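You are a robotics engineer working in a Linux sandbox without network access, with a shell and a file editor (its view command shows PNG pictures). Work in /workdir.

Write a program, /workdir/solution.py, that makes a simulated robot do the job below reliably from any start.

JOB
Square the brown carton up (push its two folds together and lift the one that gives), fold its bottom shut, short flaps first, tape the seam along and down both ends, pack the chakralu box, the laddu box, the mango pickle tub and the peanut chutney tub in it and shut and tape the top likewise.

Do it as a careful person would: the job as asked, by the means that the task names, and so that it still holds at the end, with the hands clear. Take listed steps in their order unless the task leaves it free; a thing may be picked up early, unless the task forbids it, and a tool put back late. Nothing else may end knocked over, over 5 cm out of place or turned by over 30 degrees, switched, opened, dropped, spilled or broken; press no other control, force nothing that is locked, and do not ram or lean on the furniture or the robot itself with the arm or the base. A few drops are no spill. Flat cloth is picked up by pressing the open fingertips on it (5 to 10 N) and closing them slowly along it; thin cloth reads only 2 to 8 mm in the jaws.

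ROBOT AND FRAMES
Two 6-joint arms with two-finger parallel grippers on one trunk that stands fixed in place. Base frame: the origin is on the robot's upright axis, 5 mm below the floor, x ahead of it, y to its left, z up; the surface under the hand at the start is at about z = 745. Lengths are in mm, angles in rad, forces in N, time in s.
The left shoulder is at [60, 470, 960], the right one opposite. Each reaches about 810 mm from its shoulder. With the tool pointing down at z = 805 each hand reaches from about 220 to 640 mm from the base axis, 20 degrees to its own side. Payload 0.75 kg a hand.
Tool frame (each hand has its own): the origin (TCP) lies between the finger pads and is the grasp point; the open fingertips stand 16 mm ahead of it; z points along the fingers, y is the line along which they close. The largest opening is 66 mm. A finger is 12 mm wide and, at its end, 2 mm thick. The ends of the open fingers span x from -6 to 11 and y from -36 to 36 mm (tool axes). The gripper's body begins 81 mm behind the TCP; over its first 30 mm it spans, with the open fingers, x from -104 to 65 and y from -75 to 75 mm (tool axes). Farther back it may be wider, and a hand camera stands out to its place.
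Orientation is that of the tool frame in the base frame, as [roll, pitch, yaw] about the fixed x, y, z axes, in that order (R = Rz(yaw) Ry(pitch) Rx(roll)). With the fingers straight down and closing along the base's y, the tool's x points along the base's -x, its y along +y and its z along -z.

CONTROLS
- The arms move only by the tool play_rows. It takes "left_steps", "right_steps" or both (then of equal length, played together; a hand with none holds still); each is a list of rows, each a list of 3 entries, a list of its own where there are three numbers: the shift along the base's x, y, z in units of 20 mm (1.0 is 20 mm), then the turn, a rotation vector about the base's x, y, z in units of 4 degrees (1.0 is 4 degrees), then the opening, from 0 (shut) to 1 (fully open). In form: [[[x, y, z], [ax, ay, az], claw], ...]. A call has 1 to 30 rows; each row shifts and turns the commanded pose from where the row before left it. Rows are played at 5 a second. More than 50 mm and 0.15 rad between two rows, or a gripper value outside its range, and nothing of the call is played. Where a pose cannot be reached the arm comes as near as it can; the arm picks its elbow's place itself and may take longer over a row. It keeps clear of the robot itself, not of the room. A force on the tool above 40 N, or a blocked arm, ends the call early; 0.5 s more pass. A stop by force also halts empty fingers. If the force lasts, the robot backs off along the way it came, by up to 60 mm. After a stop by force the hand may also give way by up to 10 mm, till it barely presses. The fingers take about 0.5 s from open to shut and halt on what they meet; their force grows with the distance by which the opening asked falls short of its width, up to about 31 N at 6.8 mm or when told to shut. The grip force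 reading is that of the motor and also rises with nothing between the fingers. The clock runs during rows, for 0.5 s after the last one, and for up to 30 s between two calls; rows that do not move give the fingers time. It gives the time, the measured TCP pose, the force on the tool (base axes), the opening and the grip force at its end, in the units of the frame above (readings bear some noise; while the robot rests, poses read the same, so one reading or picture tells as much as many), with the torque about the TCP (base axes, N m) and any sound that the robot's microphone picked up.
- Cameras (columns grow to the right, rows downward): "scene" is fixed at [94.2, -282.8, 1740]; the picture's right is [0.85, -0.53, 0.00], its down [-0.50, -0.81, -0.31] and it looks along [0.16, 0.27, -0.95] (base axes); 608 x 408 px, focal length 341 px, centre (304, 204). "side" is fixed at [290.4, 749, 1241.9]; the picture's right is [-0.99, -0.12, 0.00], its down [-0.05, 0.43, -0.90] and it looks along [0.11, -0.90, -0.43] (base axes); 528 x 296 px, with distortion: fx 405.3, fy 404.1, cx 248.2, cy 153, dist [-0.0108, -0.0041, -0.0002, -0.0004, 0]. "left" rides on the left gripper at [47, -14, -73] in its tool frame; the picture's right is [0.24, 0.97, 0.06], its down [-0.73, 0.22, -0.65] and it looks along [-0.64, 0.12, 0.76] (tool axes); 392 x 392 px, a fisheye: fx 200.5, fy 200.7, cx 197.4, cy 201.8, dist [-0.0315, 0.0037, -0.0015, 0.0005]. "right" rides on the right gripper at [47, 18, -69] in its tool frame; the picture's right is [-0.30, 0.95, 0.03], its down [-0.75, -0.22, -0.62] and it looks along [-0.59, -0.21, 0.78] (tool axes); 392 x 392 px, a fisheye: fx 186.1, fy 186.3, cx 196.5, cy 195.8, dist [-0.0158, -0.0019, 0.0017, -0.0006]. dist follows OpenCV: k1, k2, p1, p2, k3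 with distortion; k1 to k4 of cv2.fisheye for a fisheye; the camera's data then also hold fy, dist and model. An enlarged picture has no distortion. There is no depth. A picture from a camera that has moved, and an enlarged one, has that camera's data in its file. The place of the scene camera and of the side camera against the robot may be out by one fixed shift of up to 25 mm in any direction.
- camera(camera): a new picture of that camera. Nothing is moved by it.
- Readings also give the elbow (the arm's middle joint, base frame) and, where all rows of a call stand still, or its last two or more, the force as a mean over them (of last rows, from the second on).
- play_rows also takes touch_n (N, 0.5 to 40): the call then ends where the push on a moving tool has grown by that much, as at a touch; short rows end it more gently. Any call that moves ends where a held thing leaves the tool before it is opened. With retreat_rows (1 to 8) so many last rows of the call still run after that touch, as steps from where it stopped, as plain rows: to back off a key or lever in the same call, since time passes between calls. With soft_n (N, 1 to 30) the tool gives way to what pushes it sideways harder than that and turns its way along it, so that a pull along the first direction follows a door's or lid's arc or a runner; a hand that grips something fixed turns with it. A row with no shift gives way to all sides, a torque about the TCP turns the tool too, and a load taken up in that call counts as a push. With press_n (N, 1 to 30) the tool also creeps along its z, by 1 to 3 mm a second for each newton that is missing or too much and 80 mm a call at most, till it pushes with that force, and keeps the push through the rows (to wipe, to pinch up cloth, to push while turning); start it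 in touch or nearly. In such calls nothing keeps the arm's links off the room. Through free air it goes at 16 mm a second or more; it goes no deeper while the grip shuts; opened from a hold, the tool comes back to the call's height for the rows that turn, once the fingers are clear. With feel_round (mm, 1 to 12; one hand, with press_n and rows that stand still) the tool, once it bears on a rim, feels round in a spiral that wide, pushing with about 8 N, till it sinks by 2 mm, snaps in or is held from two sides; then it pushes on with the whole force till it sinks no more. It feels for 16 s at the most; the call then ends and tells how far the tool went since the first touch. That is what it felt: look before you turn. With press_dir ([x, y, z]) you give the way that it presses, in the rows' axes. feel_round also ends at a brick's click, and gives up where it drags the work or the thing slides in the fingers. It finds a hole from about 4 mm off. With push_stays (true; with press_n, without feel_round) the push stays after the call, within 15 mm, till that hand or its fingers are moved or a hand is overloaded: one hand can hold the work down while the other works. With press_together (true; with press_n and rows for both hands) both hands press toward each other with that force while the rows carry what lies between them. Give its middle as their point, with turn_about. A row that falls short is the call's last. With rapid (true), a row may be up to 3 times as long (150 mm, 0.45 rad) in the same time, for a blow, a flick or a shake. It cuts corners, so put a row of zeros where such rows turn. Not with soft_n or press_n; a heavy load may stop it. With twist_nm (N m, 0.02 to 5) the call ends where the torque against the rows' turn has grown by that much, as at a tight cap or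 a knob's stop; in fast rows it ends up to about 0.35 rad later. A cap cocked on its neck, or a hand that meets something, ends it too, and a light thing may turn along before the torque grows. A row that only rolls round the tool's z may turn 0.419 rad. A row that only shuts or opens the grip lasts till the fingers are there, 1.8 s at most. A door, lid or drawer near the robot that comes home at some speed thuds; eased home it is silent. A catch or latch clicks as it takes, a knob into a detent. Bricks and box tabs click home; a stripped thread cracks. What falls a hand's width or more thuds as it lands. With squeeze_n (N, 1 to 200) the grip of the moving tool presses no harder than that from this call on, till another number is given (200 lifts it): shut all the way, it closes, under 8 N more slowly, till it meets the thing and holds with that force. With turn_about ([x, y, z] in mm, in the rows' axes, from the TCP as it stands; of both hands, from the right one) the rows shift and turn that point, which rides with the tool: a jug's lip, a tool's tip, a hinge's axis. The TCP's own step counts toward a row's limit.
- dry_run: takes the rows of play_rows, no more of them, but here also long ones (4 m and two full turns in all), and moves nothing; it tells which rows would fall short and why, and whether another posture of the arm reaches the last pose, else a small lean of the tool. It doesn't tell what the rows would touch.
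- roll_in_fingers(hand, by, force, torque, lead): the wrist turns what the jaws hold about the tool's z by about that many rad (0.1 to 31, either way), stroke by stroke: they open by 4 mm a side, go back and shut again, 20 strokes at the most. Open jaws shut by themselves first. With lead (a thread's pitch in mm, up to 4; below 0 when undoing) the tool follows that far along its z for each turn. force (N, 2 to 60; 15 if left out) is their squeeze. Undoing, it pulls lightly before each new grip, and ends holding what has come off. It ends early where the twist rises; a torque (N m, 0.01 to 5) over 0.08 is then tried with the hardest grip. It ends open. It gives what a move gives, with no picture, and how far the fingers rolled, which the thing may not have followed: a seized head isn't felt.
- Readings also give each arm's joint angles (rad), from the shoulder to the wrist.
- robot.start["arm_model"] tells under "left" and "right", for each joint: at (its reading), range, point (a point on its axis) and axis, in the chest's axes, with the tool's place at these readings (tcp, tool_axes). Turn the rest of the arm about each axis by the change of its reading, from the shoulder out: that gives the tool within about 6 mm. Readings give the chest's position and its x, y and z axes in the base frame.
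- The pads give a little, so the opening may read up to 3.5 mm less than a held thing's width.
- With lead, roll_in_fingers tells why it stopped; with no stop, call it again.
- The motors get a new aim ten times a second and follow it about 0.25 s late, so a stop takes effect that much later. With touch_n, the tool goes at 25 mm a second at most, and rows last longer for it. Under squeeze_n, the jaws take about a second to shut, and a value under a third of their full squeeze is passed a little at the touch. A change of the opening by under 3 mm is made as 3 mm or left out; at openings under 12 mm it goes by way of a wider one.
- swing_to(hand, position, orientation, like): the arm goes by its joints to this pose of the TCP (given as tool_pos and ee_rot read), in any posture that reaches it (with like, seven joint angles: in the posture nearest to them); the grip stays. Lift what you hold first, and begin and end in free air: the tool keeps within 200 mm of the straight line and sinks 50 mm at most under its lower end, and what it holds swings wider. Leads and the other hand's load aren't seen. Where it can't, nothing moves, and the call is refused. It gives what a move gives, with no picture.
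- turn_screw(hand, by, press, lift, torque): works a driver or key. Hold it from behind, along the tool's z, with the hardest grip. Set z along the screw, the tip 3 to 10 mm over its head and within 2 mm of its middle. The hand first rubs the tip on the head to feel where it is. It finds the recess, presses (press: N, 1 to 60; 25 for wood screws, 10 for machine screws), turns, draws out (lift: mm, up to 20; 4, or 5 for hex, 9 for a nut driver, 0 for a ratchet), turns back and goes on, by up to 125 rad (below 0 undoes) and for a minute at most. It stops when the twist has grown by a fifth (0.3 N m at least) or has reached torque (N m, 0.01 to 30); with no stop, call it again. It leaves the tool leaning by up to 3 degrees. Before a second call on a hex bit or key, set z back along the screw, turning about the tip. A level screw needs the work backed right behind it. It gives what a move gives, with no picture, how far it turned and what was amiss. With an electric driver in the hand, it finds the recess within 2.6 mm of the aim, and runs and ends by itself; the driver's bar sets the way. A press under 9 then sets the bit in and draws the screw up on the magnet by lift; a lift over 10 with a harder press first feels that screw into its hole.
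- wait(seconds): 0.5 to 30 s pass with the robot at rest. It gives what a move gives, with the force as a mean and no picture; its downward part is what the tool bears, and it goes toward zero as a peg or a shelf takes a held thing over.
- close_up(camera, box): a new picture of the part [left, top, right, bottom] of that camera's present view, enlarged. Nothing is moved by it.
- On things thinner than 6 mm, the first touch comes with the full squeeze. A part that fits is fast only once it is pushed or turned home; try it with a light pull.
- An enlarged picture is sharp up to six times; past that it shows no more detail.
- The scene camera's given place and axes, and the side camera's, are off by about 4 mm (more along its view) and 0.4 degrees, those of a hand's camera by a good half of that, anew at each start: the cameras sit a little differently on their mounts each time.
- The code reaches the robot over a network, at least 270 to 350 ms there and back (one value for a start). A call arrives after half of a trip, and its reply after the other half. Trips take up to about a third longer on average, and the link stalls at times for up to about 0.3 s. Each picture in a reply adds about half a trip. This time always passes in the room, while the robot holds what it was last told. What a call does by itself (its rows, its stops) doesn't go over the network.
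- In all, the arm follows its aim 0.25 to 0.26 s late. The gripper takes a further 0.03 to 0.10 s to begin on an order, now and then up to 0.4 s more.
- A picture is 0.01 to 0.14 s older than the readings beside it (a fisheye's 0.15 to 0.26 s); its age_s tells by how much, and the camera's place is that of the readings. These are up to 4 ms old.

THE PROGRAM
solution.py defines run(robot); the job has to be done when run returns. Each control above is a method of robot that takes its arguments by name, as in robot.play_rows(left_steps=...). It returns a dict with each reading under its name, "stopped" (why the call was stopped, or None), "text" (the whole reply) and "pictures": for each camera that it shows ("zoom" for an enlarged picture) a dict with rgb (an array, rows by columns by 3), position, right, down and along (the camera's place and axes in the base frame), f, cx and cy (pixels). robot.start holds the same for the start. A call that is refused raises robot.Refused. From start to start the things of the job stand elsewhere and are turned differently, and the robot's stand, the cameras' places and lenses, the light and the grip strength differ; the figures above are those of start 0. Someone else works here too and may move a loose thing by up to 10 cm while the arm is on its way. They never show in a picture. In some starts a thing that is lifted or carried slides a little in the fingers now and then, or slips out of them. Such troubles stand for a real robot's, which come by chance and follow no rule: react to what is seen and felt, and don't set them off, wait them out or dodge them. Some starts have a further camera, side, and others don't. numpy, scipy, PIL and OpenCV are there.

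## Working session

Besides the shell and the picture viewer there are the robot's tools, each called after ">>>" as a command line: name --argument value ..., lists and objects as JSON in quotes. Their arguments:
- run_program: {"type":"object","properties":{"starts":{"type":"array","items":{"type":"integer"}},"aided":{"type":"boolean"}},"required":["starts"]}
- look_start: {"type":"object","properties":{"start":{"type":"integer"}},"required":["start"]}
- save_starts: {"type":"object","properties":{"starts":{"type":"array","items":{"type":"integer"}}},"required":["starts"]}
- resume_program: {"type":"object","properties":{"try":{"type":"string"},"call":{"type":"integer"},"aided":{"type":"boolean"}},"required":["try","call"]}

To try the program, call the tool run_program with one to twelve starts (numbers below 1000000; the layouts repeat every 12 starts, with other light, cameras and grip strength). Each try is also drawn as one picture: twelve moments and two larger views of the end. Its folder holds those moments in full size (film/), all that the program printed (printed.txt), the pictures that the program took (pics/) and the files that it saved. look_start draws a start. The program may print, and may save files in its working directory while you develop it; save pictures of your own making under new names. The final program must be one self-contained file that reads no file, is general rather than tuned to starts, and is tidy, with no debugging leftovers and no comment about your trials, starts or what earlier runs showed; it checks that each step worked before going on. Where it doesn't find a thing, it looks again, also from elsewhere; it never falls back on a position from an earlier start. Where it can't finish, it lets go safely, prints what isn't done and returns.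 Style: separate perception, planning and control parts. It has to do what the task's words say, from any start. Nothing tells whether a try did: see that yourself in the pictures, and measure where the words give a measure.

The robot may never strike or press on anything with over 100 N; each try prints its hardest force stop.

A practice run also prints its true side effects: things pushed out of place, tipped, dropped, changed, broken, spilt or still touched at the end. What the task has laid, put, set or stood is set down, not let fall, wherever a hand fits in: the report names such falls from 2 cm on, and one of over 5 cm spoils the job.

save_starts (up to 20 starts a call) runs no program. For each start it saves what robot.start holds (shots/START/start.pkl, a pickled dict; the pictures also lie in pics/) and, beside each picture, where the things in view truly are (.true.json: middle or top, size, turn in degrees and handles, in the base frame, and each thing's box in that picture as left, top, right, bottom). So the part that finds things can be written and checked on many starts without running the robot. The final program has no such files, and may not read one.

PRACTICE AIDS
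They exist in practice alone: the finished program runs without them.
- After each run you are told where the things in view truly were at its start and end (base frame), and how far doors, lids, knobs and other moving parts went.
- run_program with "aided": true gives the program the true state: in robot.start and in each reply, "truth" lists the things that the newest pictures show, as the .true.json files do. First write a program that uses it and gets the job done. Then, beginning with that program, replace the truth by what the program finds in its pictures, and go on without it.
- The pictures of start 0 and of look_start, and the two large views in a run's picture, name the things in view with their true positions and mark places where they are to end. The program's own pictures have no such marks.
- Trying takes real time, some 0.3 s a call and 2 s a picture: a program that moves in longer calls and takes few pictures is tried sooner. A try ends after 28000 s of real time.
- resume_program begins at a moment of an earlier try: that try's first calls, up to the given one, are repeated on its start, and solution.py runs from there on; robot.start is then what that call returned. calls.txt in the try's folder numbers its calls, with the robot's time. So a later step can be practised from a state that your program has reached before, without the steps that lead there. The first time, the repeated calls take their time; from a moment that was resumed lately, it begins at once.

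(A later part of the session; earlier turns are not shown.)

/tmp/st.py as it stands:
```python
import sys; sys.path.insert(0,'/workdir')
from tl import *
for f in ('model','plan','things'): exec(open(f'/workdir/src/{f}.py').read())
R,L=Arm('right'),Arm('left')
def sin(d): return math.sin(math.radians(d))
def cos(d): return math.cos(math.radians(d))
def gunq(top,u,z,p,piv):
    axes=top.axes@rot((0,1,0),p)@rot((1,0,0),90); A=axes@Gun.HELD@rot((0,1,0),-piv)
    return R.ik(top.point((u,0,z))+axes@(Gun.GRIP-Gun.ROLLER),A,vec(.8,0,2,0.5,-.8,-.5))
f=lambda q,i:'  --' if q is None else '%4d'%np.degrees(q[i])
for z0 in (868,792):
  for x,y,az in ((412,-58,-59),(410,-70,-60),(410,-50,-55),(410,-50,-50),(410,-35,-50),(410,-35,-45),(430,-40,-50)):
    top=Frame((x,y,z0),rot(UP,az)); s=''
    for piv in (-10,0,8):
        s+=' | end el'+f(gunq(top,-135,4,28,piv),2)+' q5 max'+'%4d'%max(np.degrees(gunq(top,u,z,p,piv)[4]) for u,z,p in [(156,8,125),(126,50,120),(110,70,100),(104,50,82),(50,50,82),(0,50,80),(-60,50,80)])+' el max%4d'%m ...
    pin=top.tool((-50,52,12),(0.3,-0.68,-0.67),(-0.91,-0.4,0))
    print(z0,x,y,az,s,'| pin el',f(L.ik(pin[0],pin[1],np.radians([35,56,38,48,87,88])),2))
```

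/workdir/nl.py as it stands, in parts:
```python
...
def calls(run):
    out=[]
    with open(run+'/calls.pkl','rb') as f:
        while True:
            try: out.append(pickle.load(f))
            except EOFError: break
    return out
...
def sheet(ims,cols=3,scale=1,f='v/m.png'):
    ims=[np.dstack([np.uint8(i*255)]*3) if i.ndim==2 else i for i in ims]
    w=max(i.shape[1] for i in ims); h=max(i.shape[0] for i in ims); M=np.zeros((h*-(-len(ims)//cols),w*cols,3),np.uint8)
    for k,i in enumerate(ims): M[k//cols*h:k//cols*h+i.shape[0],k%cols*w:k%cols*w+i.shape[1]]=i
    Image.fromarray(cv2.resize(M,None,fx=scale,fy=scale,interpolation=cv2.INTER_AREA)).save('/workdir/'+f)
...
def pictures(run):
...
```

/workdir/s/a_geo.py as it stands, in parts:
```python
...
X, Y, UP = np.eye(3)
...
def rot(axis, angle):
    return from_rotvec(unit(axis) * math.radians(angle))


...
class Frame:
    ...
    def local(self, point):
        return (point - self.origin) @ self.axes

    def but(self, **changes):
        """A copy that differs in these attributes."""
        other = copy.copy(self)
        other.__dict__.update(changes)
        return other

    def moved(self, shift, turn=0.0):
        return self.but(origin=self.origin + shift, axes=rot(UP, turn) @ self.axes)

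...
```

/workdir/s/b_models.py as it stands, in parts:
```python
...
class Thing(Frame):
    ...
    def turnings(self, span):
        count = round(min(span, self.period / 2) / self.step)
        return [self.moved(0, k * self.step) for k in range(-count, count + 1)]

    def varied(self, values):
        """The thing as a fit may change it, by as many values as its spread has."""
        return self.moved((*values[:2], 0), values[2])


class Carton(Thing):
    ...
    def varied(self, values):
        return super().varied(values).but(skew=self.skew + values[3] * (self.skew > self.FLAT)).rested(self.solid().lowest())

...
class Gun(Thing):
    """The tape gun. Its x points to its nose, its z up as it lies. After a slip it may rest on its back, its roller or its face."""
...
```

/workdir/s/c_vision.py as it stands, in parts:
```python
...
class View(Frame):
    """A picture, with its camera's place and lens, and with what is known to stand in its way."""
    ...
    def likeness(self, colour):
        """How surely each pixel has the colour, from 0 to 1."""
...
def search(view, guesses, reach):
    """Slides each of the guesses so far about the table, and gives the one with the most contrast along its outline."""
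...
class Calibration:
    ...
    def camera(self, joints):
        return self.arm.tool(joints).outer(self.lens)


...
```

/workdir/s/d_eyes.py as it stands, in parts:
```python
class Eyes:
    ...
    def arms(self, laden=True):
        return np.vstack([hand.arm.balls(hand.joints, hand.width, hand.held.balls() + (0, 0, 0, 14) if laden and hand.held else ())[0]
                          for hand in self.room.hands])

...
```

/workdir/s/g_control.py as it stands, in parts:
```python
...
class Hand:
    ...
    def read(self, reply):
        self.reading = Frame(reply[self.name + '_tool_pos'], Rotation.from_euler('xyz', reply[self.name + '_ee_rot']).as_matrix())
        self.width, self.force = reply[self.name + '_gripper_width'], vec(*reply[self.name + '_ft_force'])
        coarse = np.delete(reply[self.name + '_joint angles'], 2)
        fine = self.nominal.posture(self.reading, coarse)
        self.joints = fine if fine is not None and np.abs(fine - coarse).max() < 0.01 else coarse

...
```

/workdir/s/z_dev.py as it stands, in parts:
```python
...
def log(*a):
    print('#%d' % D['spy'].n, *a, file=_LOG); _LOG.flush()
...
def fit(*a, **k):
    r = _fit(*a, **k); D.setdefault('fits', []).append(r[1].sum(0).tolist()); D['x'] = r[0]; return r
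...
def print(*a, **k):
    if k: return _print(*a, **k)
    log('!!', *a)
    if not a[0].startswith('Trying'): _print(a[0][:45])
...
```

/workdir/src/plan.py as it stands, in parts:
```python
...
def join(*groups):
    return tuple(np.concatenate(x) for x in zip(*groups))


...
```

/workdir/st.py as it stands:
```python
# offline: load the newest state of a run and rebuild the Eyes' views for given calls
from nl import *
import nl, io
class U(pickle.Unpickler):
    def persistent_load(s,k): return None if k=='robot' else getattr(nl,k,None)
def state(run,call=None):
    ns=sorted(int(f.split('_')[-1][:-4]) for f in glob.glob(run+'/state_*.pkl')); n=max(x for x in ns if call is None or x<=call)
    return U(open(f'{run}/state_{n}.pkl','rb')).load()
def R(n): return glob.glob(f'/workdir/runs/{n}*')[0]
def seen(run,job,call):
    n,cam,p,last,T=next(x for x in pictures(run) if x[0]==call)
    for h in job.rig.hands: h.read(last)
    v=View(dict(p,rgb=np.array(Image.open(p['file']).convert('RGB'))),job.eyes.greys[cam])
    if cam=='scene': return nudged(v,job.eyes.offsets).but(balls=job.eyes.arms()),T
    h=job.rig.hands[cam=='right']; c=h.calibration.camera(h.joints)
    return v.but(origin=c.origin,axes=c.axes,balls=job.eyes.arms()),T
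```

```bash
cd /workdir && cat tp.sh; ./tp.sh 093 | cut -c1-200 | head -80; cat s/d_eyes.py
```

```text
#!/bin/bash
# tp.sh RUN : compact taping log
./lg.sh 0 $1 | grep -E "held gun|roller err|right end|first half|second half|left end|cut r|taped|heard|== tape" | grep -v "^#[0-9]* at" | sed -E 's/\| c.*//; s/play_rows heard: //; s/ w2[01]//; s/(right end|first half|second half|left end|cut) r \[[^]]*\]/\1/; s/roller \[/[/; s/\[\[.*//; s/^#[0-9]* (rip|snap|roller|taped|[a-z]* (end|half))/\1/; s/rip,? ?/r/g' | tr '\n' ';' | sed 's/#\([0-9]*\) held gun/\n#\1 /g'; echo
#283 == tape the bottom t 730.9 wall 531 cpu 25;
#325  [3.4 0.3 0.3 -0.3 -2.9 -1.2] ;roller err [0.4 -2.8 -2.8];rr;r;right end F5 w22 [129.2 4.4 41.5] ;rrr;first half F11 w22 [37.4 -0.3 62.8] ;rrr;rrr;second half F9 w22 [-105.3 -2.8 63.2] ;r;left en
#409  [2.4 0.6 3.2 -0.2 -1 -0.7] ;roller err [-0.2 -1.1 -2.7];r;rr;r;right end F2 w22 [131.4 6.7 40.7] ;rr;first half F12 w22 [44.9 0.1 63.1] ;rrr;rrr;second half F9 w22 [-103 0.1 63.2] ;r;r;r;left en
#773  [-0.4 0.5 1.9 -0.3 -0.5 -0.7] ;roller err [0.3 -0.6 -3.8];rr;r;right end F12 w22 [130.7 1.9 37.3] ;r;rr;first half F9 w22 [42.1 -1.7 63.5] ;rrrr;rr;second half F11 w22 [-102.6 -0.5 63.4] ;r;left
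#861  [2.5 0.5 2 -0.4 -2 -1.3] ;roller err [-0.8 -0.5 -1.7];r;rr;right end F13 w22 [131.4 4.5 38.6] ;r;rr;first half F12 w22 [41.9 -0.9 62.8] ;rrr;rrrr;second half F10 w22 [-103.3 -0.5 63.6] ;r;r;r;le
class Eyes:
    """Takes pictures, and keeps the room's things where these show them."""
    TILES = [vec(x, y, TABLE) for x in (330, 640) for y in (-400, 0, 400)]

    def __init__(self, robot, room):
        self.robot, self.room, self.offsets = robot, room, np.zeros(6)
        views = {camera: View(picture) for camera, picture in robot.start['pictures'].items() if camera != 'side'}
        table = np.array([(x, y, TABLE) for x in range(320, 640, 15) for y in range(-500, 450, 15)])
        self.scene, self.greys = views['scene'], {camera: view.grey(table) for camera, view in views.items()}

    def arms(self, laden=True):
        return np.vstack([hand.arm.balls(hand.joints, hand.width, hand.held.balls() + (0, 0, 0, 14) if laden and hand.held else ())[0]
                          for hand in self.room.hands])

    def overhead(self, points, margin):
        """An enlarged view of the scene camera that takes in the points and so many mm round them."""
        scene = nudged(self.scene, self.offsets)
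        pixels, margins = scene.project(points), margin * scene.focal / scene.local(points)[:, 2:]
        low = np.clip((pixels - margins).min(0), 0, scene.size - 40)
        box = np.r_[low, np.clip((pixels + margins).max(0), low + 40, scene.size)].round().astype(int).tolist()
        view = View(self.robot.close_up(camera='scene', box=box)['pictures']['zoom'], self.greys['scene'])
        return nudged(view, self.offsets).but(balls=self.arms())

    def around(self, things, margin=20):
        return self.overhead(np.vstack([thing.rim() for thing in things]), margin)

    def from_hand(self, hand):
        view, camera = View(self.robot.camera(camera=hand.name)['pictures'][hand.name], self.greys[hand.name]), hand.calibration.camera(hand.joints)
        return view.but(origin=camera.origin, axes=camera.axes, balls=self.arms())

    def screened(self, view, name):
        return view.but(screens=list(self.room.solids(name, 'table').values()))

    def locate(self, name, tries, reach, span, sure=0.55):
        """Seeks a thing so far from, and so much turned against, the guess of each (view, guess).
        Tells whether it was found, with so large a share of its outline."""
        best, surest = None, sure
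        for view, guess in tries:
            view = self.screened(view, name)
            guess = search(view, guess.turnings(span), reach)
            values, ((found, sought),) = fit(lambda values: (guess.varied(values), [view]), guess.spread)
            if found / (sought + 10) > surest:
                best, surest = guess.varied(values), found / (sought + 10)
        if best:
            self.room.things[name] = best
        return best is not None

    def find(self, name, *guesses):
        """Looks for a thing where it is guessed to be, then farther round."""
        for reach, span in ((40, 12), (150, 180)):
            view = self.around(guesses, reach + 15)
            if self.locate(name, [(view, guess) for guess in guesses], reach, span):
                return True
        return False

    def scan(self, name, guesses, tiles):
        """Looks for a thing in each (middle, view) of the tiles."""
        tries = [(view, guess.moved((middle - guess.origin) * (1, 1, 0))) for middle, view in tiles for guess in guesses]
        return self.locate(name, tries, 260, 180)

    def tiles(self):
        return [(middle, self.overhead(middle[None], 300)) for middle in self.TILES]

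    def moved_things(self):
        """The names of the things that no longer seem to be where they were."""
        things = {name: thing for name, thing in self.room.things.items() if not isinstance(thing, Leaflet)}
        view, names = self.around(things.values()), []
        for name, thing in things.items():
            edges = self.screened(view, name).edges(thing, thing.shape().marks(thing.grain), 2)
            if len(edges.marks) < 0.6 * (edges.sought - 12):
                names.append(name)
        return names

    def flap_angles(self, *flaps):
        """For each of these flaps of the carton, the angle at which its free edges show best."""
        carton, angles = self.room.things['carton'], range(-12, 101, 2)
        view = self.around([carton], 40)
        light = np.log(cv2.GaussianBlur(view.rgb.sum(-1), (0, 0), 0.7) + 0.15)
        rough = np.clip(cv2.morphologyEx(light, cv2.MORPH_GRADIENT, np.ones((3, 3))) / 0.3, 0, 1)

        def shows(flap, angle):
            marks = [(flap, 0, u, 1, 0) for u in np.linspace(-1, 1, 31)] + [(flap, 1, u, r, 0) for u in (-1, 1) for r in np.linspace(-0.4, 0.9, 6)]
            shape = carton.folded(flap, angle).shape()
            points = shape.at(np.array(marks))
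            seen = view.sees(points) & (shape.hit(view.origin, points - view.origin) > 0.991)
            return view.sample(rough, view.project(points)[None])[0, seen].sum() / (seen.sum() + 6)

        return [max(angles, key=lambda angle: shows(flap, angle)) for flap in flaps]

    def taped(self, view, places):
        """Whether the view shows tape at all these places of the carton's middle line: it is less blue than the card beside it."""
        points = self.room.things['carton'].point(np.array(places) + np.multiply.outer((-10, 10, -45, 45), Y)[:, None])
        colours = view.sample(cv2.blur(view.rgb, (5, 5)), view.project(points)) + 1e-3
        blueness = colours[..., 2] / colours[..., 0]
        seen = view.sees(points.reshape(-1, 3)).reshape(4, -1)
        if seen[:2].any(0).mean() < 0.6 or not seen[2:].any():
            raise Failed('the tape could not be seen')
        return bool((blueness[:2][seen[:2]] < 0.75 * np.median(blueness[2:][seen[2:]])).all())

    def held_gun(self, hand):
        """The gun as it now sits in the fingers, told in the tool's frame."""
        tool, gun = hand.tool, hand.held
        view = self.around([tool.outer(gun)], 40).but(balls=self.arms(laden=False))
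        best, surest = None, 0.25
        for pivot in (0, 8, -8, 16, -16, 26, -26, 38, -38):
            def seated(values):
                return nudged(BASE, values + (0, 0, 0, 0, pivot, 0)).outer(gun)

            values, ((found, sought),) = fit(lambda values: (tool.outer(seated(values)), [view]), (1.5, 1, 1.5, 0.2, 8, 0.5), (24, 12, 6, 3))
            if found / (sought + 1) > surest:
                best, surest = seated(values), found / (sought + 1)
            if surest > 0.5:
                break
        if best is None:
            raise Failed('the tape gun was not seen in the fingers')
        return best
```

```bash
cd /workdir && cat > tp.sh <<'E'
#!/bin/bash
# tp.sh RUN : compact taping log, one line a pass
grep -ahE "held gun|right end|first half|second half|left end|cut r|taped|heard" runs/$1*/log.txt | grep -v "^#[0-9]*  at" | sed -E 's/\| c.*//; s/play_rows heard: //; s/ w[0-9]+//; s/(right end|first half|second half|left end|cut) r \[[^]]*\]/\1/; s/roller \[/[/; s/\[\[.*//; s/^#[0-9]* +(rip|snap|roller|taped|cut|[a-z]* (end|half))/\1/; s/rip,? ?/r/g; s/\.[0-9]*//g; s/ +/ /g; s/right end/RE/; s/first half/H1/; s/second half/H2/; s/left end/LE/; s/taped True/T/; s/taped False/F/; s/cut F.*/cut/' | tr '\n' ';' | sed 's/#\([0-9]*\) held gun/\n#\1 /g'; echo
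E
for s in 48 49 50 53 55; do echo -n "== $s"; ./tp.sh 093_start$s | cut -c1-220; done; for s in 48 49 50 51 52 53 54 55 56 57 59; do python3 - <<P
import pickle
f=open('runs/093_start$s/calls.pkl','rb'); m=0
try:
    while 1:
        n,name,kw,d=pickle.load(f)
        if 20<d.get('right_gripper_width',0)<24: m=d['right_grasp_force']
except EOFError: print($s,m,end='; ')
P
done
```

```text
== 48
#325  [ 3 0 0 -0 -2 -1] ;rr;r;RE F5 [129 4 41] ;rrr;H1 F11 [37 -0 62] ;rrr;rrr;H2 F9 [-105 -2 63] ;r;LE F4 [-141 -6 0] ;snap;cut;T;F;T;F;
#409  [ 2 0 3 -0 -1 -0] ;r;rr;r;RE F2 [131 6 40] ;rr;H1 F12 [44 0 63] ;rrr;rrr;H2 F9 [-103 0 63] ;r;r;r;LE F12 [-139 1 -7] ;snap;cut;T;T;T;
#773  [-0 0 1 -0 -0 -0] ;rr;r;RE F12 [130 1 37] ;r;rr;H1 F9 [42 -1 63] ;rrrr;rr;H2 F11 [-102 -0 63] ;r;LE F10 [-140 -3 8] ;cut;snap;T;F;T;F;
#861  [ 2 0 2 -0 -2 -1] ;r;rr;RE F13 [131 4 38] ;r;rr;H1 F12 [41 -0 62] ;rrr;rrrr;H2 F10 [-103 -0 63] ;r;r;r;LE F14 [-141 6 -5] ;snap;cut;T;T;T;#912 !! The carton is packed and taped;
== 49
#361  [ 1 0 2 -0 -1 -1] ;rr;RE F13 [133 0 38] ;r;rr;H1 F10 [43 -1 63] ;rrrr;rr;H2 F9 [-101 -0 63 ] ;r;r;LE F15 [-137 0 -10] ;snap;cut;T;F;T;F;
#446  [ 2 0 2 -0 -2 -1] ;r;r;r;RE F2 [133 0 38] ;r;rr;H1 F13 [42 -3 63] ;rrr;rrrr;H2 F9 [-100 -1 63] ;r;rr;LE F7 [-142 -2 -14] ;snap;cut;T;T;T;
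#794  [-0 0 2 -0 -2 -1 ] ;rr;r;RE F12 [133 2 37] ;r;rr;H1 F5 [44 -5 63] ;rr;rrr;H2 F10 [-101 -2 64] ;r;r;LE F14 [-139 2 -8] ;snap;cut;T;T;T;#844 !! The carton is packed and taped;
== 50
#311  [-0 -0 3 0 14 0] ;rr;r;RE F4 [133 4 35] ;r;rr;H1 F11 [45 -2 64 ] ;rrr;rr;H2 F10 [-100 1 63] ;r;rr;LE F7 [-137 -1 -14] ;snap;cut;F;F;
#372  [-0 -0 0 0 -5 -0 ] ;r;r;r;RE F1 [137 6 31] ;r;rr;H1 F12 [44 -0 63] ;rrrr;rrr;H2 F9 [-97 -0 63] ;r;r;LE F8 [-139 6 -20] ;snap;cut;F;F;
#444  [0 0 0 0 0 0] ;rr;r;RE F9 [131 2 38] ;r;rr;H1 F14 [44 0 63] ;rrr;rrrr;H2 F9 [-97 -0 63] ;rr;r;LE F11 [-137 1 -11] ;snap;cut;F;F;F;F;
#596  [-1 -0 2 0 -1 0] ;rr;r;RE F1 [133 6 37] ;r;rr;H1 F13 [46 1 63] ;rrrr;rr;H2 F10 [-94 1 63] ;rr;r;LE F15 [-133 0 -9] ;snap;cut;F;F;F;
== 53
#381  [ 2 -0 -0 -0 -0 -0 ] ;rr;rr;RE F3 [133 -0 42] ;rr;H1 F10 [44 -4 62] ;rrr;rr;H2 F8 [-101 -2 62] ;r;LE F5 [-137 -3 1] ;snap;cut;T;F;T;F;
#483  [ 4 -0 0 -0 0 -0] ;r;rr;r;RE F6 [133 3 41] ;rr;H1 F10 [44 -5 62 ] ;rrr;rrr;H2 F9 [-103 -3 62] ;r;r;r;LE F13 [-140 4 -8] ;snap;cut;T;T;T;
#862  [ 4 -0 0 0 -0 -0] ;rr;r;RE F12 [135 2 38] ;rrr;H1 F10 [43 -2 62] ;rrr;rrr;H2 F9 [-101 -0 62] ;r;r;r;LE F13 [-137 6 -5] ;snap;cut;T;T;T;#948 !! The carton is packed and taped;
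== 55
#384  [ 1 -0 3 0 -2 -0] ;rr;r;RE F4 [134 5 39] ;rrr;H1 F11 [41 2 62] ;rrr;rrr;H2 F11 [-103 2 62] ;LE F8 [-142 6 -12] ;cut;snap;T;F;T;F;
#469  [ 3 -0 3 0 -4 -0] ;r;r;RE F1 [131 5 29] ;r;rr;H1 F9 [42 1 62] ;rrr;rrr;H2 F10 [-100 2 62] ;r;r;LE F18 [-142 -2 -20] ;snap;cut;T;F;T;F;
#555  [ 1 -1 2 0 -2 -0] ;rr;RE F10 [132 5 35] ;rrr;H1 F15 [40 2 62] ;rrr;rrr;H2 F9 [-104 3 62] ;LE F13 [-140 4 -9] ;cut;snap;T;F;T;F;
#640  [ 0 -1 0 0 -4 -0] ;r;rr;RE F1 [128 6 25] ;r;rr;H1 F15 [43 0 62] ;rrr;rrr;H2 F12 [-99 1 62] ;r;LE F1 [-142 -4 -26] ;snap;cut;T;F;T;F;T;F;T;F;T;F;
48 32.6; 49 22.7; 50 22.8; 51 27.2; 52 27.6; 53 32.2; 54 26.1; 55 21.1; 56 25.9; 57 26.8; 59 32.8; 
```

```bash
cd /workdir && cat p2.py tw.py; grep -a "taped" runs/093_start50/log.txt | head -4;  grep -a "taped" runs/093_start55/log.txt | head -16 | tr '\n' ' '; grep -a "not seen\|NOT FOUND" runs/093_start50/log.txt | head
```

```text
# p2.py scale cols RUN:CALL ...: last picture at or before each call
from st import *
def pc(a):
    run,n=a.split(':'); P={p[0]:p for p in pictures(R(run))}; k=max(k for k in P if k<=int(n)); return np.array(Image.open(P[k][2]['file']).convert('RGB'))
sheet([pc(a) for a in sys.argv[3:]],int(sys.argv[2]),float(sys.argv[1]))
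# tw.py RUN:CALL ... : rectified end wall from the tape check pictures
from st import *
ims=[]
for a in sys.argv[1:]:
    run,n=a.split(':'); run=R(run); n=max(p[0] for p in pictures(run) if p[0]<=int(n)); job,_,_=state(run,n); v,T=seen(run,job,n)
    import re
    L=[l for l in open(run+'/log.txt') if 'see carton [' in l and int(l[1:].split()[0])<=n][-1]; m=[float(x) for x in re.findall(r'-?\d+\.?\d*',L)[1:5]]
    c=Frame(m[:3],rot(UP,m[3])); end=np.sign(c.local(v.origin)[0])
    g=np.array([[(end*END,-end*-y,z) for y in np.arange(-60,60,0.75)] for z in np.arange(60,-30,-0.75)])
    im=np.clip(v.sample(v.rgb,v.project(c.point(g)))*110,0,255).astype(np.uint8)
    for z in range(8,45,6): im[int((60-z)/.75),[67,93]]=(0,255,255)
    ims.append(cv2.putText(im.copy(),a[-6:],(2,115),0,0.4,(255,255,255)))
sheet(ims,6,1.4)
#345    taped False
#352    taped False
#407    taped False
#414    taped False
#423    taped True #429    taped False #436    taped True #442    taped False #509    taped True #515    taped False #522    taped True #528    taped False #594    taped True #600    taped False #607    taped True #613    taped False #679    taped True #685    taped False #692    taped True #698    taped False #516 !! Trying to tape the bottom: the tape gun was not seen under the hand.
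#553 !! Trying to tape the bottom: the tape gun was not seen under the hand.
#667 !! Trying to tape the bottom: the tape gun was not seen under the hand.
#704 !! Trying to tape the bottom: the tape gun was not seen under the hand.
```

```bash
cd /workdir && python3 tw.py 093_start55:429 093_start55:515 093_start55:600 093_start55:685 093_start48:370 093_start48:818 093_start49:406 093_start53:426 093_start49:838 093_start53:912 2>&1 | tail -3; cp v/m.png v/m1.png; python3 p2.py 0.5 3 093_start50:345 093_start50:630 093_start55:423;  sed -n '/^#478/,/^#516/p' runs/093_start50/log.txt | cut -c1-160
```

```text
#478    taped False
#478 !! Trying to tape the bottom: the tape does not run all the way.
#483   see carton [ 409.1 -182.8  868.1] -51.4 roll 0 skew 91 | err [-1.7 -1.   0.8] -0.0 roll 0 tip 0 skew 90 [[90, 90, -1, -1], [1, -1, -1, -1]] [184, 189] r4
#485    taped False
#487  at ['over', 'reach', 'lift'] r  0.35
#489   see tape [ 428.2 -425.6  770.6] 72.9 | err [-0.8  6.4  0.6] -0.1 tilt 0 [84, 174] r20
#490      over r [ 0.4  0.  -0.3] F4 w46
#492   see tape [ 432.8 -413.8  770.6] 72.4 | err [ 3.8 18.2  0.6] -0.6 tilt 0 [93, 169] r20
#493      ready r [ 1.3  0.6 -0.6] F7 w46
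#495   see tape [ 427.4 -431.5  770.6] 72.7 | err [-1.6  0.5  0.6] -0.3 tilt 0 [143, 170] r40
#497  at ['over', 'reach', 'lift'] r  0.35
#499   see tape [ 427.8 -425.4  770.6] 73.1 | err [-1.2  6.6  0.6] 0.1 tilt 0 [82, 174] r20
#500      over r [-0.1  0.2 -0.3] F5 w46
#502   see tape [ 432.6 -413.5  770.6] 72.7 | err [ 3.6 18.5  0.6] -0.3 tilt 0 [88, 169] r20
#503      ready r [0.6 0.9 0. ] F8 w46
#505   see tape [ 427.4 -431.5  770.6] 72.7 | err [-1.6  0.5  0.6] -0.3 tilt 0 [141, 170] r40
#507  at ['over', 'reach', 'lift'] r  0.35
#509   see tape [ 427.8 -425.9  770.6] 73.0 | err [-1.2  6.1  0.6] -0.0 tilt 0 [85, 175] r20
#510      over r [ 0.7  1.2 -1.2] F4 w46
#513   see tape [ 432.6 -413.7  770.6] 72.5 | err [ 3.6 18.3  0.6] -0.5 tilt 0 [90, 169] r20
#514      ready r [ 0.5 -0.8  1. ] F6 w46
#516   see tape [ 427.4 -431.5  770.6] 72.7 | err [-1.6  0.5  0.6] -0.3 tilt 0 [142, 170] r40
```

View /workdir/v/m1.png

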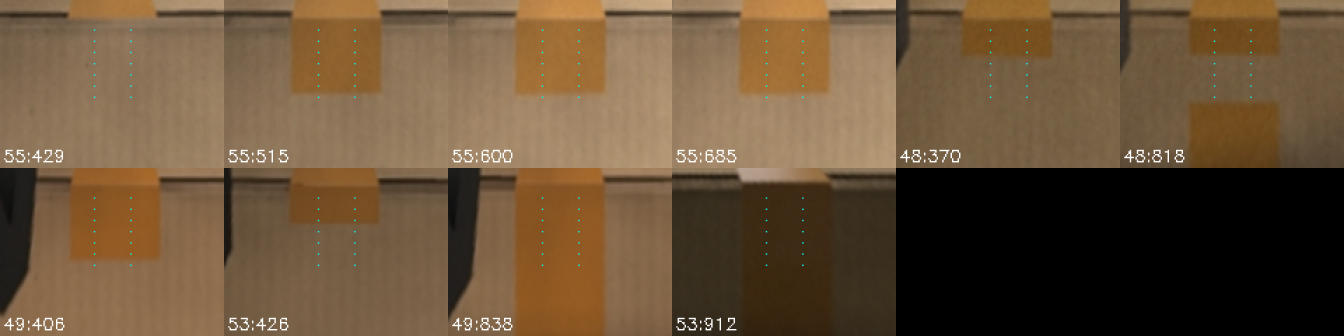

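View /workdir/v/m.png

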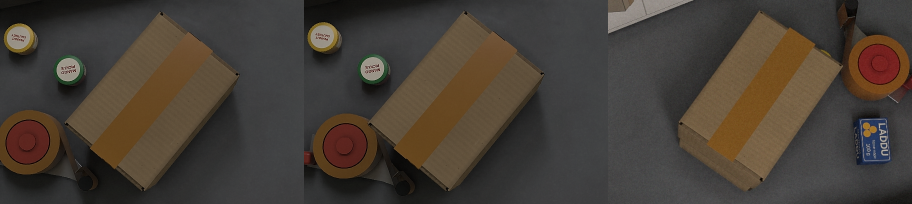

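```bash
cd /workdir && sed -n '/^class Gun/,/^class Arm/p' s/b_models.py; cat st.py; sed -n '/^class View/,/^def calibrate/p' s/c_vision.py
```

```text
class Gun(Thing):
    """The tape gun. Its x points to its nose, its z up as it lies. After a slip it may rest on its back, its roller or its face."""
    colour = 'warm'
    RESTS = [np.eye(3), rot(Y, -21.5) @ rot(X, -90), rot(Y, -7) @ rot(X, 90), rot(X, 180)]
    ROLLER, ROLL, MASS = vec(141.5, -50.5, 2), vec(36, 10, 1), vec(20, 0, -3)
    ROLLER_RADIUS, WEIGHT, SQUEEZE = 12.0, 2.5, 200
    HANDLE, TAPE = block((-88, -17, 0), (64, 9.8, 14)), block((109, -14, 1), (55, 0.5, 24), -62.4)

    @staticmethod
    def fills(opening):
        return opening > 11

    def shape(self):
        tape = self.TAPE if abs(self.axes[2, 2]) < 0.5 else []  # seen edge-on while the gun lies
        return Boxes(self.HANDLE + tape + cylinder(self.ROLL, 53.6, 25, 12)).placed(self)

    def solid(self):
        return Boxes(self.HANDLE + cylinder(self.ROLL, 54, 29, 4) + block((118, -36, 0), (42, 18, 29), -32)).placed(self)

    def balls(self):
        handle = [(x, -17, 0, 19) for x in (-140, -115, -90, -65, -40)]
        roll = [(*(self.ROLL + rot(UP, a) @ X * 28), 33) for a in range(0, 360, 60)]
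        nose = [(x, y, z, r) for x, y, r in ((141.5, -50.5, 13), (122, -38, 16), (100, -26, 20)) for z in (-16, 0, 16)]
        balls = np.array(handle + roll + nose)
        return np.column_stack([self.point(balls[:, :3]), balls[:, 3]])

    def rested(self, table):
        rims = (self.ROLLER, self.ROLLER_RADIUS, 29), (self.ROLL, 54, 26), ((-143, -17, 0), 10, 14)
        feet = [(x + r * cos(a), y + r * sin(a), side * z) for (x, y, _), r, z in rims for a in range(0, 360, 20) for side in (-1, 1)]
        return self.moved(UP * (table - self.point(feet)[:, 2].min()))


class Leaflet(Thing):
    """The leaflet that leans behind the work. Its origin is the middle of its lower edge."""
    colour, grain, step, period = 'white', 7.0, 3, 54

    def shape(self):
        axes = rot(X, 57)
        return Boxes([(axes @ vec(0, 148.5, 1), axes, (210, 148.5, 1))]).placed(self)


class Arm:
# offline: load the newest state of a run and rebuild the Eyes' views for given calls
from nl import *
import nl, io
class U(pickle.Unpickler):
    def persistent_load(s,k): return None if k=='robot' else getattr(nl,k,None)
def state(run,call=None):
    ns=sorted(int(f.split('_')[-1][:-4]) for f in glob.glob(run+'/state_*.pkl')); n=max(x for x in ns if call is None or x<=call)
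    return U(open(f'{run}/state_{n}.pkl','rb')).load()
def R(n): return glob.glob(f'/workdir/runs/{n}*')[0]
def seen(run,job,call):
    n,cam,p,last,T=next(x for x in pictures(run) if x[0]==call)
    for h in job.rig.hands: h.read(last)
    v=View(dict(p,rgb=np.array(Image.open(p['file']).convert('RGB'))),job.eyes.greys[cam])
    if cam=='scene': return nudged(v,job.eyes.offsets).but(balls=job.eyes.arms()),T
    h=job.rig.hands[cam=='right']; c=h.calibration.camera(h.joints)
    return v.but(origin=c.origin,axes=c.axes,balls=job.eyes.arms()),T
class View(Frame):
    """A picture, with its camera's place and lens, and with what is known to stand in its way."""
    HUES = {'brown': (30, 26, 0.2), 'warm': (14, 30, 0.44), 'red': (2, 20, 0.35), 'blue': (222, 30, 0.25),
            'green': (135, 45, 0.25), 'yellow': (49, 14, 0.42)}

    def __init__(self, picture, grey=1.0):
        left, _, right = np.linalg.svd(np.column_stack([picture['right'], picture['down'], picture['along']]))
        super().__init__(picture['position'], left @ right)
        self.rgb = np.float32(picture['rgb'] / grey)
        self.size = vec(*self.rgb.shape[1::-1])
        self.focal, self.centre = vec(picture['f'], picture.get('fy', picture['f'])), vec(picture['cx'], picture['cy'])
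        self.fisheye = np.r_[picture['dist'][::-1], 1.0] if picture.get('model') == 'fisheye' else None
        self.balls, self.screens, self.maps = np.zeros((0, 4)), [], {}

    def project(self, points):
        d = self.local(points)
        if self.fisheye is None:
            return d[..., :2] / np.maximum(d[..., 2:], 1e-3) * self.focal + self.centre
        angle = np.arctan2(np.hypot(d[..., :1], d[..., 1:2]), d[..., 2:])
        return unit(d[..., :2]) * angle * np.polyval(self.fisheye, angle ** 2) * self.focal + self.centre

    @staticmethod
    def sample(image, pixels):
        """The image's values at rows of pixels."""
        parts = np.array_split(np.float32(pixels - 0.5), 1 + len(pixels) // 30000)
        return np.concatenate([cv2.remap(image, part, None, cv2.INTER_LINEAR, borderMode=cv2.BORDER_REPLICATE) for part in parts])

    def sees(self, points):
        """Which of the points lie in the picture with nothing before them."""
        pixels, rays = self.project(points), points - self.origin
        seen = ((pixels > 4) & (pixels < self.size - 4)).all(-1) & (unit(rays) @ self.axes[:, 2] > 0.55)
        centres = self.balls[:, :3] - self.origin
        along = np.clip(unit(rays) @ centres.T, 0, np.linalg.norm(rays, axis=-1, keepdims=True))
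        off = (centres ** 2).sum(1) - along * (2 * unit(rays) @ centres.T - along)
        seen &= (off > (self.balls[:, 3] + 4) ** 2)[:, np.linalg.norm(centres, axis=1) > self.balls[:, 3] + 10].all(-1)
        for screen in self.screens:
            seen &= screen.hit(self.origin, rays) > 1
        return seen

    def grey(self, points):
        """The colour of the table: that of the bluer part of what is seen at these points."""
        colours = self.sample(self.rgb, self.project(points[None, self.sees(points)]))[0] + 1
        warmth = colours[:, 0] / colours[:, 2]
        return np.median(colours[warmth <= np.percentile(warmth, 40)], axis=0)

    def likeness(self, colour):
        """How surely each pixel has the colour, from 0 to 1."""
        if colour not in self.maps:
            hue, saturation, value = cv2.split(cv2.cvtColor(cv2.GaussianBlur(self.rgb, (0, 0), 0.8), cv2.COLOR_RGB2HSV))
            saturation = saturation * value / (value + 0.05)
            if colour == 'white':
                like = np.clip((value - 1.1) / 0.4, 0, 1) * np.clip((0.3 - saturation) / 0.1, 0, 1)
            else:
                middle, span, least = self.HUES[colour]
                like = np.clip((span - np.abs(wrap(hue - middle))) / 8 + 0.5, 0, 1) * np.clip((saturation - least) / 0.16 + 0.5, 0, 1)
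            self.maps[colour] = cv2.morphologyEx(np.float32(like), cv2.MORPH_CLOSE, np.ones((5, 5)))
        return self.maps[colour]

    def outline(self, shape, marks):
        """Those of the marks that stand against the background, their places and the way out of the shape at each."""
        number, axis = marks[:, :2].astype(int).T
        points = shape.at(marks)
        out = unit(np.cross(points - self.origin, shape.axes[number, :, axis]))
        out *= np.sign(((points - shape.centres[number]) * out).sum(1))[:, None]
        for gap in (0.1, 3, 8):
            free = np.isinf(shape.hit(self.origin, points + out * gap - self.origin))
            marks, points, out = marks[free], points[free], out[free]
        return marks, points, out

    def edges(self, thing, marks, radius):
        """Seeks the thing's outline within so many pixels of where it should be."""
        shape = thing.shape()
        marks, points, out = self.outline(shape, marks)
        seen = self.sees(points)
        marks, points, out = marks[seen], points[seen], out[seen]
        pixels = self.project(points)
        if not seen.any():
            return Edges(marks, pixels, pixels, 0)
        along = unit(self.project(points + shape.axes[marks[:, 0].astype(int), :, marks[:, 1].astype(int)]) - pixels)
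        across = along[:, ::-1] * (-1, 1)
        across *= np.sign(((self.project(points + out) - pixels) * across).sum(1))[:, None]

        def profile(image, steps):
            line = pixels[:, None] + across[:, None] * steps[:, None]
            return sum(self.sample(image, line + k * along[:, None]) for k in (-1, 0, 1)) / 3

        steps = np.arange(-radius - 3.0, radius + 3.1)
        like = profile(self.likeness(thing.colour), steps)
        fall = sum(like[:, 3 - k:len(steps) - 3 - k] - like[:, 3 + k:len(steps) - 3 + k] for k in (1, 2, 3)) / 3
        pixels = pixels + across * steps[3 + fall.argmax(1), None]
        for _ in range(2):
            colours = profile(self.rgb, np.linspace(-3, 3, 13))
            tint = colours - colours.mean(-1, keepdims=True)
            tint -= tint[:, -2:].mean(1, keepdims=True)
            inside = tint[:, :2].mean(1, keepdims=True)
            share = np.clip((tint * inside).sum(-1) / ((inside ** 2).sum(-1) + 1e-6), 0, 1)
            pixels = pixels + across * np.clip((share.mean(1, keepdims=True) - 0.5) * 6.5, -1, 1)
        found = fall.max(1) > 0.35
        return Edges(marks[found], pixels[found], across[found], len(found))

    def misfit(self, shape, edges):
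        """How many pixels the shape's outline lies outside each edge that was found for it."""
        return ((self.project(shape.at(edges.marks)) - edges.pixels) * edges.across).sum(1)


Edges = collections.namedtuple('Edges', 'marks pixels across sought')


def search(view, guesses, reach):
    """Slides each of the guesses so far about the table, and gives the one with the most contrast along its outline."""
    like, grain = view.likeness(guesses[0].colour), guesses[0].grain
    count = int(reach / grain)
    grid = np.mgrid[-count:count + 1, -count:count + 1, :1].reshape(3, -1).T * grain
    grid = grid[np.linalg.norm(grid, axis=1) <= reach]
    for screen in view.screens:
        grid = grid[(screen.distance(guesses[0].origin + grid) > 10) | ~grid.any(1)]
    best = -1.0, None
    for guess in guesses:
        shape = guess.shape()
        _, points, out = view.outline(shape, shape.marks(2.5 * grain))
        inside, outside = points - 0.9 * grain * out, points + 0.9 * grain * out
        shifts = grid
        for stride, keep in ((1 + len(points) // 14, 400), (1, 1)):
            within, without = (view.sample(like, view.project(shifts[:, None] + ring[::stride])) for ring in (inside, outside))
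            contrast = (within * (1.2 - without)).mean(1)
            shifts = shifts[np.argsort(-contrast)[:keep]]
        if contrast.max() > best[0]:
            best = contrast.max(), guess.moved(shifts[0])
    return best[1]


def fit(build, spread, radii=(8, 4, 3)):
    """Finds the numbers for which build gives a thing and views of it that agree; spread is how large each may well be.
    Gives the numbers and, for each view, how many marks of the outline were found in their place and how many were sought."""
    spread, x = np.asarray(spread, float), np.zeros(len(spread))
    thing, views = build(x)
    marks = thing.shape().marks(thing.grain)
    for radius in radii:
        edges = [view.edges(thing, marks, radius) for view in views]

        def misfits(values):
            trial, seen_from = build(values * spread)
            shape = trial.shape()
            return [view.misfit(shape, found) for view, found in zip(seen_from, edges)]

        def residuals(values):
            misfit = np.concatenate(misfits(values)) * 5 / radius
            return np.r_[np.sign(misfit) * np.sqrt(np.log1p(misfit ** 2)), values]

        x = least_squares(residuals, x, method='lm', ftol=1e-4, max_nfev=12 * (len(x) + 1)).x
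        thing, views = build(x * spread)
    return x * spread, np.array([((np.abs(misfit) < 2).sum(), found.sought) for misfit, found in zip(misfits(x), edges)])


class Calibration:
    """How an arm and its camera truly stand against what is read: offsets of the joints, of the base and of the camera."""
    SPREAD = (0.4, 0.5, 0.5, 1.5, 1.5, 3.5) + (3, 3, 3, 0.25, 0.25) + (3, 3, 3, 0.25, 0.25, 0.25)

    def __init__(self, side, mount, values=(0,) * len(SPREAD)):
        self.mount, self.lens = mount, nudged(mount, values[11:])
        self.arm = Arm(side, values[:6], values[6:9], values[9:11])

    def camera(self, joints):
        return self.arm.tool(joints).outer(self.lens)


def nudged(frame, values):
    """The frame, shifted by the first three of the values and turned by the others."""
    return frame.but(origin=frame.origin + values[:3], axes=from_rotvec(np.radians(values[3:])) @ frame.axes)


def seen_from(view, camera):
    """A hand's view, with the camera and the fingers before it put elsewhere."""
    balls = np.column_stack([camera.point(view.local(view.balls[:, :3])), view.balls[:, 3]])
    return view.but(origin=camera.origin, axes=camera.axes, balls=balls)


def calibrate(carton, scene, shots):
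```

```bash
cd /workdir && cat > /tmp/v1.py <<'E'
import sys; sys.path.insert(0,'/workdir')
from st import *
run=R('093_start50'); job,_,_=state(run,480); ims=[]
for n in (489,492):
    v,T=seen(run,job,n); ims+=[np.clip(v.rgb*70,0,255).astype(np.uint8),(np.dstack([v.likeness('warm')]*3)*255).astype(np.uint8)]
sheet(ims,4,0.8)
E
python3 /tmp/v1.py; cat nl.py | head -50
```

```text
# offline helpers on the new code base
import sys; sys.tracebacklimit=4
import sys, json, pickle, glob, os, time
for _f in sorted(glob.glob('/workdir/s/[a-h]_*.py')): exec(compile(open(_f).read(), _f, 'exec'))
from PIL import Image
np.set_printoptions(precision=1,suppress=True,linewidth=200)
def log(*a): pass
def pic(f):
    d=json.load(open(f[:-4]+'.json')); d['rgb']=np.array(Image.open(f).convert('RGB')); return d
def calls(run):
    out=[]
    with open(run+'/calls.pkl','rb') as f:
        while True:
            try: out.append(pickle.load(f))
            except EOFError: break
    return out
def truths(i):
    T={}
    for f in glob.glob(f'/workdir/shots/{i}/pics/*.true.json'):
        for t in json.load(open(f))['things']: T[t['name'].replace('brown carton ','')]=t
    for c in calls(f'/workdir/runs/073_start{i}'):
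        for t in c[3].get('truth') or []: T[t['name'].replace('brown carton ','')]=t
    return T
PANELS=[f'{s} bottom flap' for s in('front','right','back','left')]+['brown carton','right wall','back wall','left wall']+[f'{s} top flap' for s in('front','right','back','left')]
def flat_truth(T):
    c=Carton((400,0,750),rot(UP,-90)@rot(X,90),2); k=[i for i,n in enumerate(PANELS) if n in T]; b=np.array([T[PANELS[i]]['centre'] for i in k])
    x=least_squares(lambda x:(c.moved(x[:3],x[3]).shape().centres[k]-b).ravel(),np.zeros(4)).x
    return c.moved(x[:3],x[3])
def draw(view,*things,gain=90):
    im=np.clip(view.rgb*gain,0,255).astype(np.uint8).copy()
    for t in things:
        s=t.shape(); m=s.marks(t.grain/2); p=s.at(m); p=p[s.hit(view.origin,p-view.origin)>0.999]
        for u,ok in zip(view.project(p),view.sees(p)):
            if (u>=0).all() and (u<view.size).all(): im[int(u[1]),int(u[0])]=(0,255,255) if ok else (255,0,255)
    return im
def sheet(ims,cols=3,scale=1,f='v/m.png'):
    ims=[np.dstack([np.uint8(i*255)]*3) if i.ndim==2 else i for i in ims]
    w=max(i.shape[1] for i in ims); h=max(i.shape[0] for i in ims); M=np.zeros((h*-(-len(ims)//cols),w*cols,3),np.uint8)
    for k,i in enumerate(ims): M[k//cols*h:k//cols*h+i.shape[0],k%cols*w:k%cols*w+i.shape[1]]=i
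    Image.fromarray(cv2.resize(M,None,fx=scale,fy=scale,interpolation=cv2.INTER_AREA)).save('/workdir/'+f)
def lastrun(k=1): return sorted(glob.glob('/workdir/runs/*'),key=os.path.getmtime)[-k]
GRID=np.array([(x,y,740.) for x in range(320,640,15) for y in range(-500,450,15)])
def readq(r,h):
    A=Arm(1 if h=='left' else -1); q=np.delete(np.array(r[h+'_joint angles'],float),2)
    return A.posture(Frame(r[h+'_tool_pos'],Rotation.from_euler('xyz',r[h+'_ee_rot']).as_matrix()),q)
def pictures(run):
    "(call number, camera, picture, last readings, last truth) of each picture that the program took"
    fs=[f for f in sorted(glob.glob(run+'/pics/*.png'),key=lambda f:int(os.path.basename(f).split('_')[0])) if '/000_' not in f]; out=[]; C=calls(run)
    if not os.path.exists(run+'/pics/000_scene.png'): fs=fs[len(C[0][3]['pictures']):]
    for n,name,kw,r in C:
```

View /workdir/v/m.png

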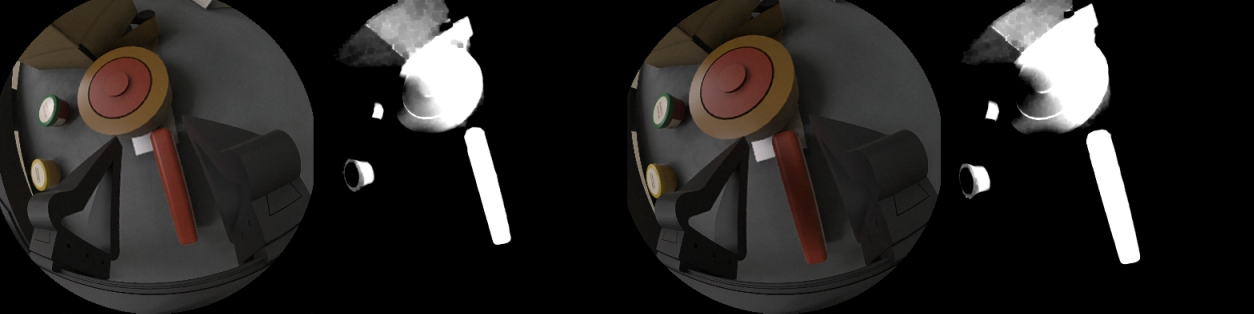

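```bash
cd /workdir && sed -n '50,70p' nl.py; cat > t21.py <<'E'
# hand-cam gun fits with two masks
from st import *
import re
View.HUES['pale']=(14,30,0.22)
for run in sorted(glob.glob('/workdir/runs/%s*'%sys.argv[1])):
    L=open(run+'/log.txt',errors='ignore').read().split('\n'); P={p[0]:p for p in pictures(run)}; out=[]
    for l in [l for l in L if 'see tape [' in l and l.endswith('r20') and 'tilt 0' in l][:4]:
        n=int(l[1:].split()[0]); job,_,conv=state(run,n); _,cam,p,last,T=P[n]
        for h in job.rig.hands: h.read(last)
        h=job.rig.hands[cam=='right']; c=h.calibration.camera(h.joints)
        v=View(dict(p,rgb=np.array(Image.open(p['file']).convert('RGB'))),job.eyes.greys[cam]).but(origin=c.origin,axes=c.axes,balls=job.eyes.arms())
        t=T['red tape gun']; g=Gun(t['centre'],rot(UP,t['yaw'])).moved(*conv); o=''
        for col in ('warm','pale'):
            guess=search(v,g.but(colour=col).turnings(9),20); x,((f,s),)=fit(lambda x:(guess.varied(x),[v]),guess.spread)
            e=g.local(guess.varied(x).origin); o+='%d%% %.0f,%.0f / '%(100*f/(s+10),e[0],e[1])
        out.append(o[:-3])
    print(run[-2:],' | '.join(out))
E
timeout 500 python3 t21.py 093 | tail -14
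```

```text
    for n,name,kw,r in C:
        if 'left_tool_pos' in r: last=r
        if name in('camera','close_up'):
            p=dict(next(iter(r['pictures'].values())),file=fs[len(out)]); out.append((n,kw['camera'],p,last,{t['name'].replace('brown carton ',''):t for t in r.get('truth') or []}))
    return out
_G={}
def view_of(p,cam='scene'):
    f=os.path.dirname(p['file'])+f'/000_{cam}.png'
    if not os.path.exists(f): f=f'/workdir/runs/073_start11/pics/000_{cam}.png'
    if f not in _G: _G[f]=View(pic(f)).grey(GRID)
    return View(dict(p,rgb=np.array(Image.open(p['file']).convert('RGB'))),_G[f])
def true_carton(T,up=UP):
    S=('front','right','back','left'); sk=[T[k]['now'] for k in('left wall','right wall') if k in T]+[180-T[k]['now'] for k in('back wall',) if k in T]
    k=[i for i,n in enumerate(PANELS) if n in T]
    if not sk or len(k)<4: return None
    c=Carton((0,0,0),np.eye(3),sk[0]); c.flaps=np.array([[T.get(f'{s} {e} flap',{}).get('now',0) for s in S] for e in('bottom','top')],float)
    P=c.shape().centres[k]; Q=np.array([T[PANELS[i]]['centre'] for i in k],float)
    F=Rotation.align_vectors(Q-Q.mean(0),P-P.mean(0))[0].as_matrix(); c=c.but(origin=Q.mean(0)-F@P.mean(0),axes=F)
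    return c if F[:,2]@up>-0.3 else c.flipped()Traceback (most recent call last):
  File "/workdir/t21.py", line 12, in <module>
    t=T['red tape gun']; g=Gun(t['centre'],rot(UP,t['yaw'])).moved(*conv); o=''
                           ~~~~~~~~~~~~~~~~~~~~~~~~~~~~~~~~~~~~~~~^^^^^^^
TypeError: nl.Frame.moved() argument after * must be an iterable, not NoneType
```

```bash
cd /workdir && sed -i 's/moved(\*conv)/moved(*conv or (0,0))/' t21.py && timeout 500 python3 t21.py 093 | tail -14;  timeout 200 python3 t21.py 091 | cut -c1-100| tail -14
```

```text
48 82% 0,-1 / 80% 0,-1 | 84% 0,-1 / 79% -0,-1 | 82% 0,-1 / 81% -0,-1 | 83% 0,-1 / 80% -0,-1
49 78% 1,2 / 79% 1,1 | 75% 1,2 / 63% 1,1 | 80% 1,2 / 80% 1,1 | 80% 1,2 / 81% 0,2
50 44% 11,2 / 74% -1,2 | 51% -1,3 / 72% -1,2 | 43% 10,3 / 74% -1,3 | 44% 19,3 / 70% -1,3
51 65% 1,-1 / 83% 0,-2 | 66% 1,-1 / 80% -0,-2 | 69% 2,-1 / 84% 1,-2 | 70% 2,-1 / 81% 1,-2
52 74% -4,-2 / 74% -5,-2 | 71% -3,-2 / 72% -5,-2 | 81% -3,1 / 76% -4,1 | 80% -4,2 / 73% -5,2
53 87% 7,2 / 82% 4,1 | 82% 7,2 / 70% 4,0 | 64% 4,3 / 82% 4,2 | 62% 4,3 / 79% 4,1
54 80% -1,0 / 75% -2,-0 | 62% -2,-0 / 70% -1,0 | 70% -2,-1 / 75% -1,-2 | 67% -1,-1 / 72% -1,-2
55 70% -0,1 / 72% -2,-0 | 69% -2,1 / 75% -3,1 | 73% -0,1 / 75% -2,0 | 67% -2,1 / 77% -2,0
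56 65% 5,6 / 46% 5,5 | 63% 4,6 / 56% 4,6 | 71% 4,6 / 70% 3,4 | 56% 4,5 / 55% 4,5
57 74% 5,9 / 75% 3,9 | 75% 5,9 / 63% 3,9 | 76% 6,8 / 78% 6,8 | 78% 6,8 / 76% 5,8
58 
59 77% 5,-0 / 74% 5,-0 | 76% 4,-0 / 76% 4,-0 | 80% 4,-2 / 77% 4,-2 | 79% 4,-2 / 80% 4,-2
36 86% 0,-0 / 86% -0,-0 | 76% -0,-0 / 73% -0,-1 | 83% 2,1 / 77% 2,0 | 81% 1,0 / 75% 0,-0
37 81% 1,2 / 76% 0,1 | 76% 1,1 / 75% 1,1 | 76% 2,1 / 80% 1,0 | 78% 2,1 / 80% 1,0
38 51% -0,3 / 77% -2,2 | 44% 10,2 / 63% -0,1 | 64% -2,2 / 76% -2,1 | 53% -1,2 / 75% -2,1
39 
40 74% -3,-3 / 76% -5,-3 | 70% -1,-4 / 70% -5,-3 | 77% -3,-0 / 72% -4,-0 | 76% -5,0 / 75% -6,-0
41 87% 4,1 / 80% 3,-0 | 81% 4,0 / 74% 3,-0 | 80% 4,1 / 83% 1,-0 | 84% 3,1 / 61% 2,0
42 
43 71% -1,1 / 66% -2,-1 | 68% -1,1 / 61% -2,-0 | 70% -2,1 / 71% -2,-0 | 68% -2,1 / 64% -2,-0
44 68% 4,7 / 56% 3,7 | 70% 3,7 / 57% 3,7 | 74% 5,6 / 78% 4,5 | 76% 5,6 / 78% 4,5
45 
46 71% -8,5 / 86% -8,5 | 68% -8,5 / 84% -8,4 | 71% -8,5 / 85% -8,5 | 70% -8,5 / 85% -8,5
47 72% 5,0 / 83% 5,0 | 76% 4,1 / 74% 4,1 | 75% 6,1 / 84% 6,1 | 75% 5,1 / 77% 5,1
```

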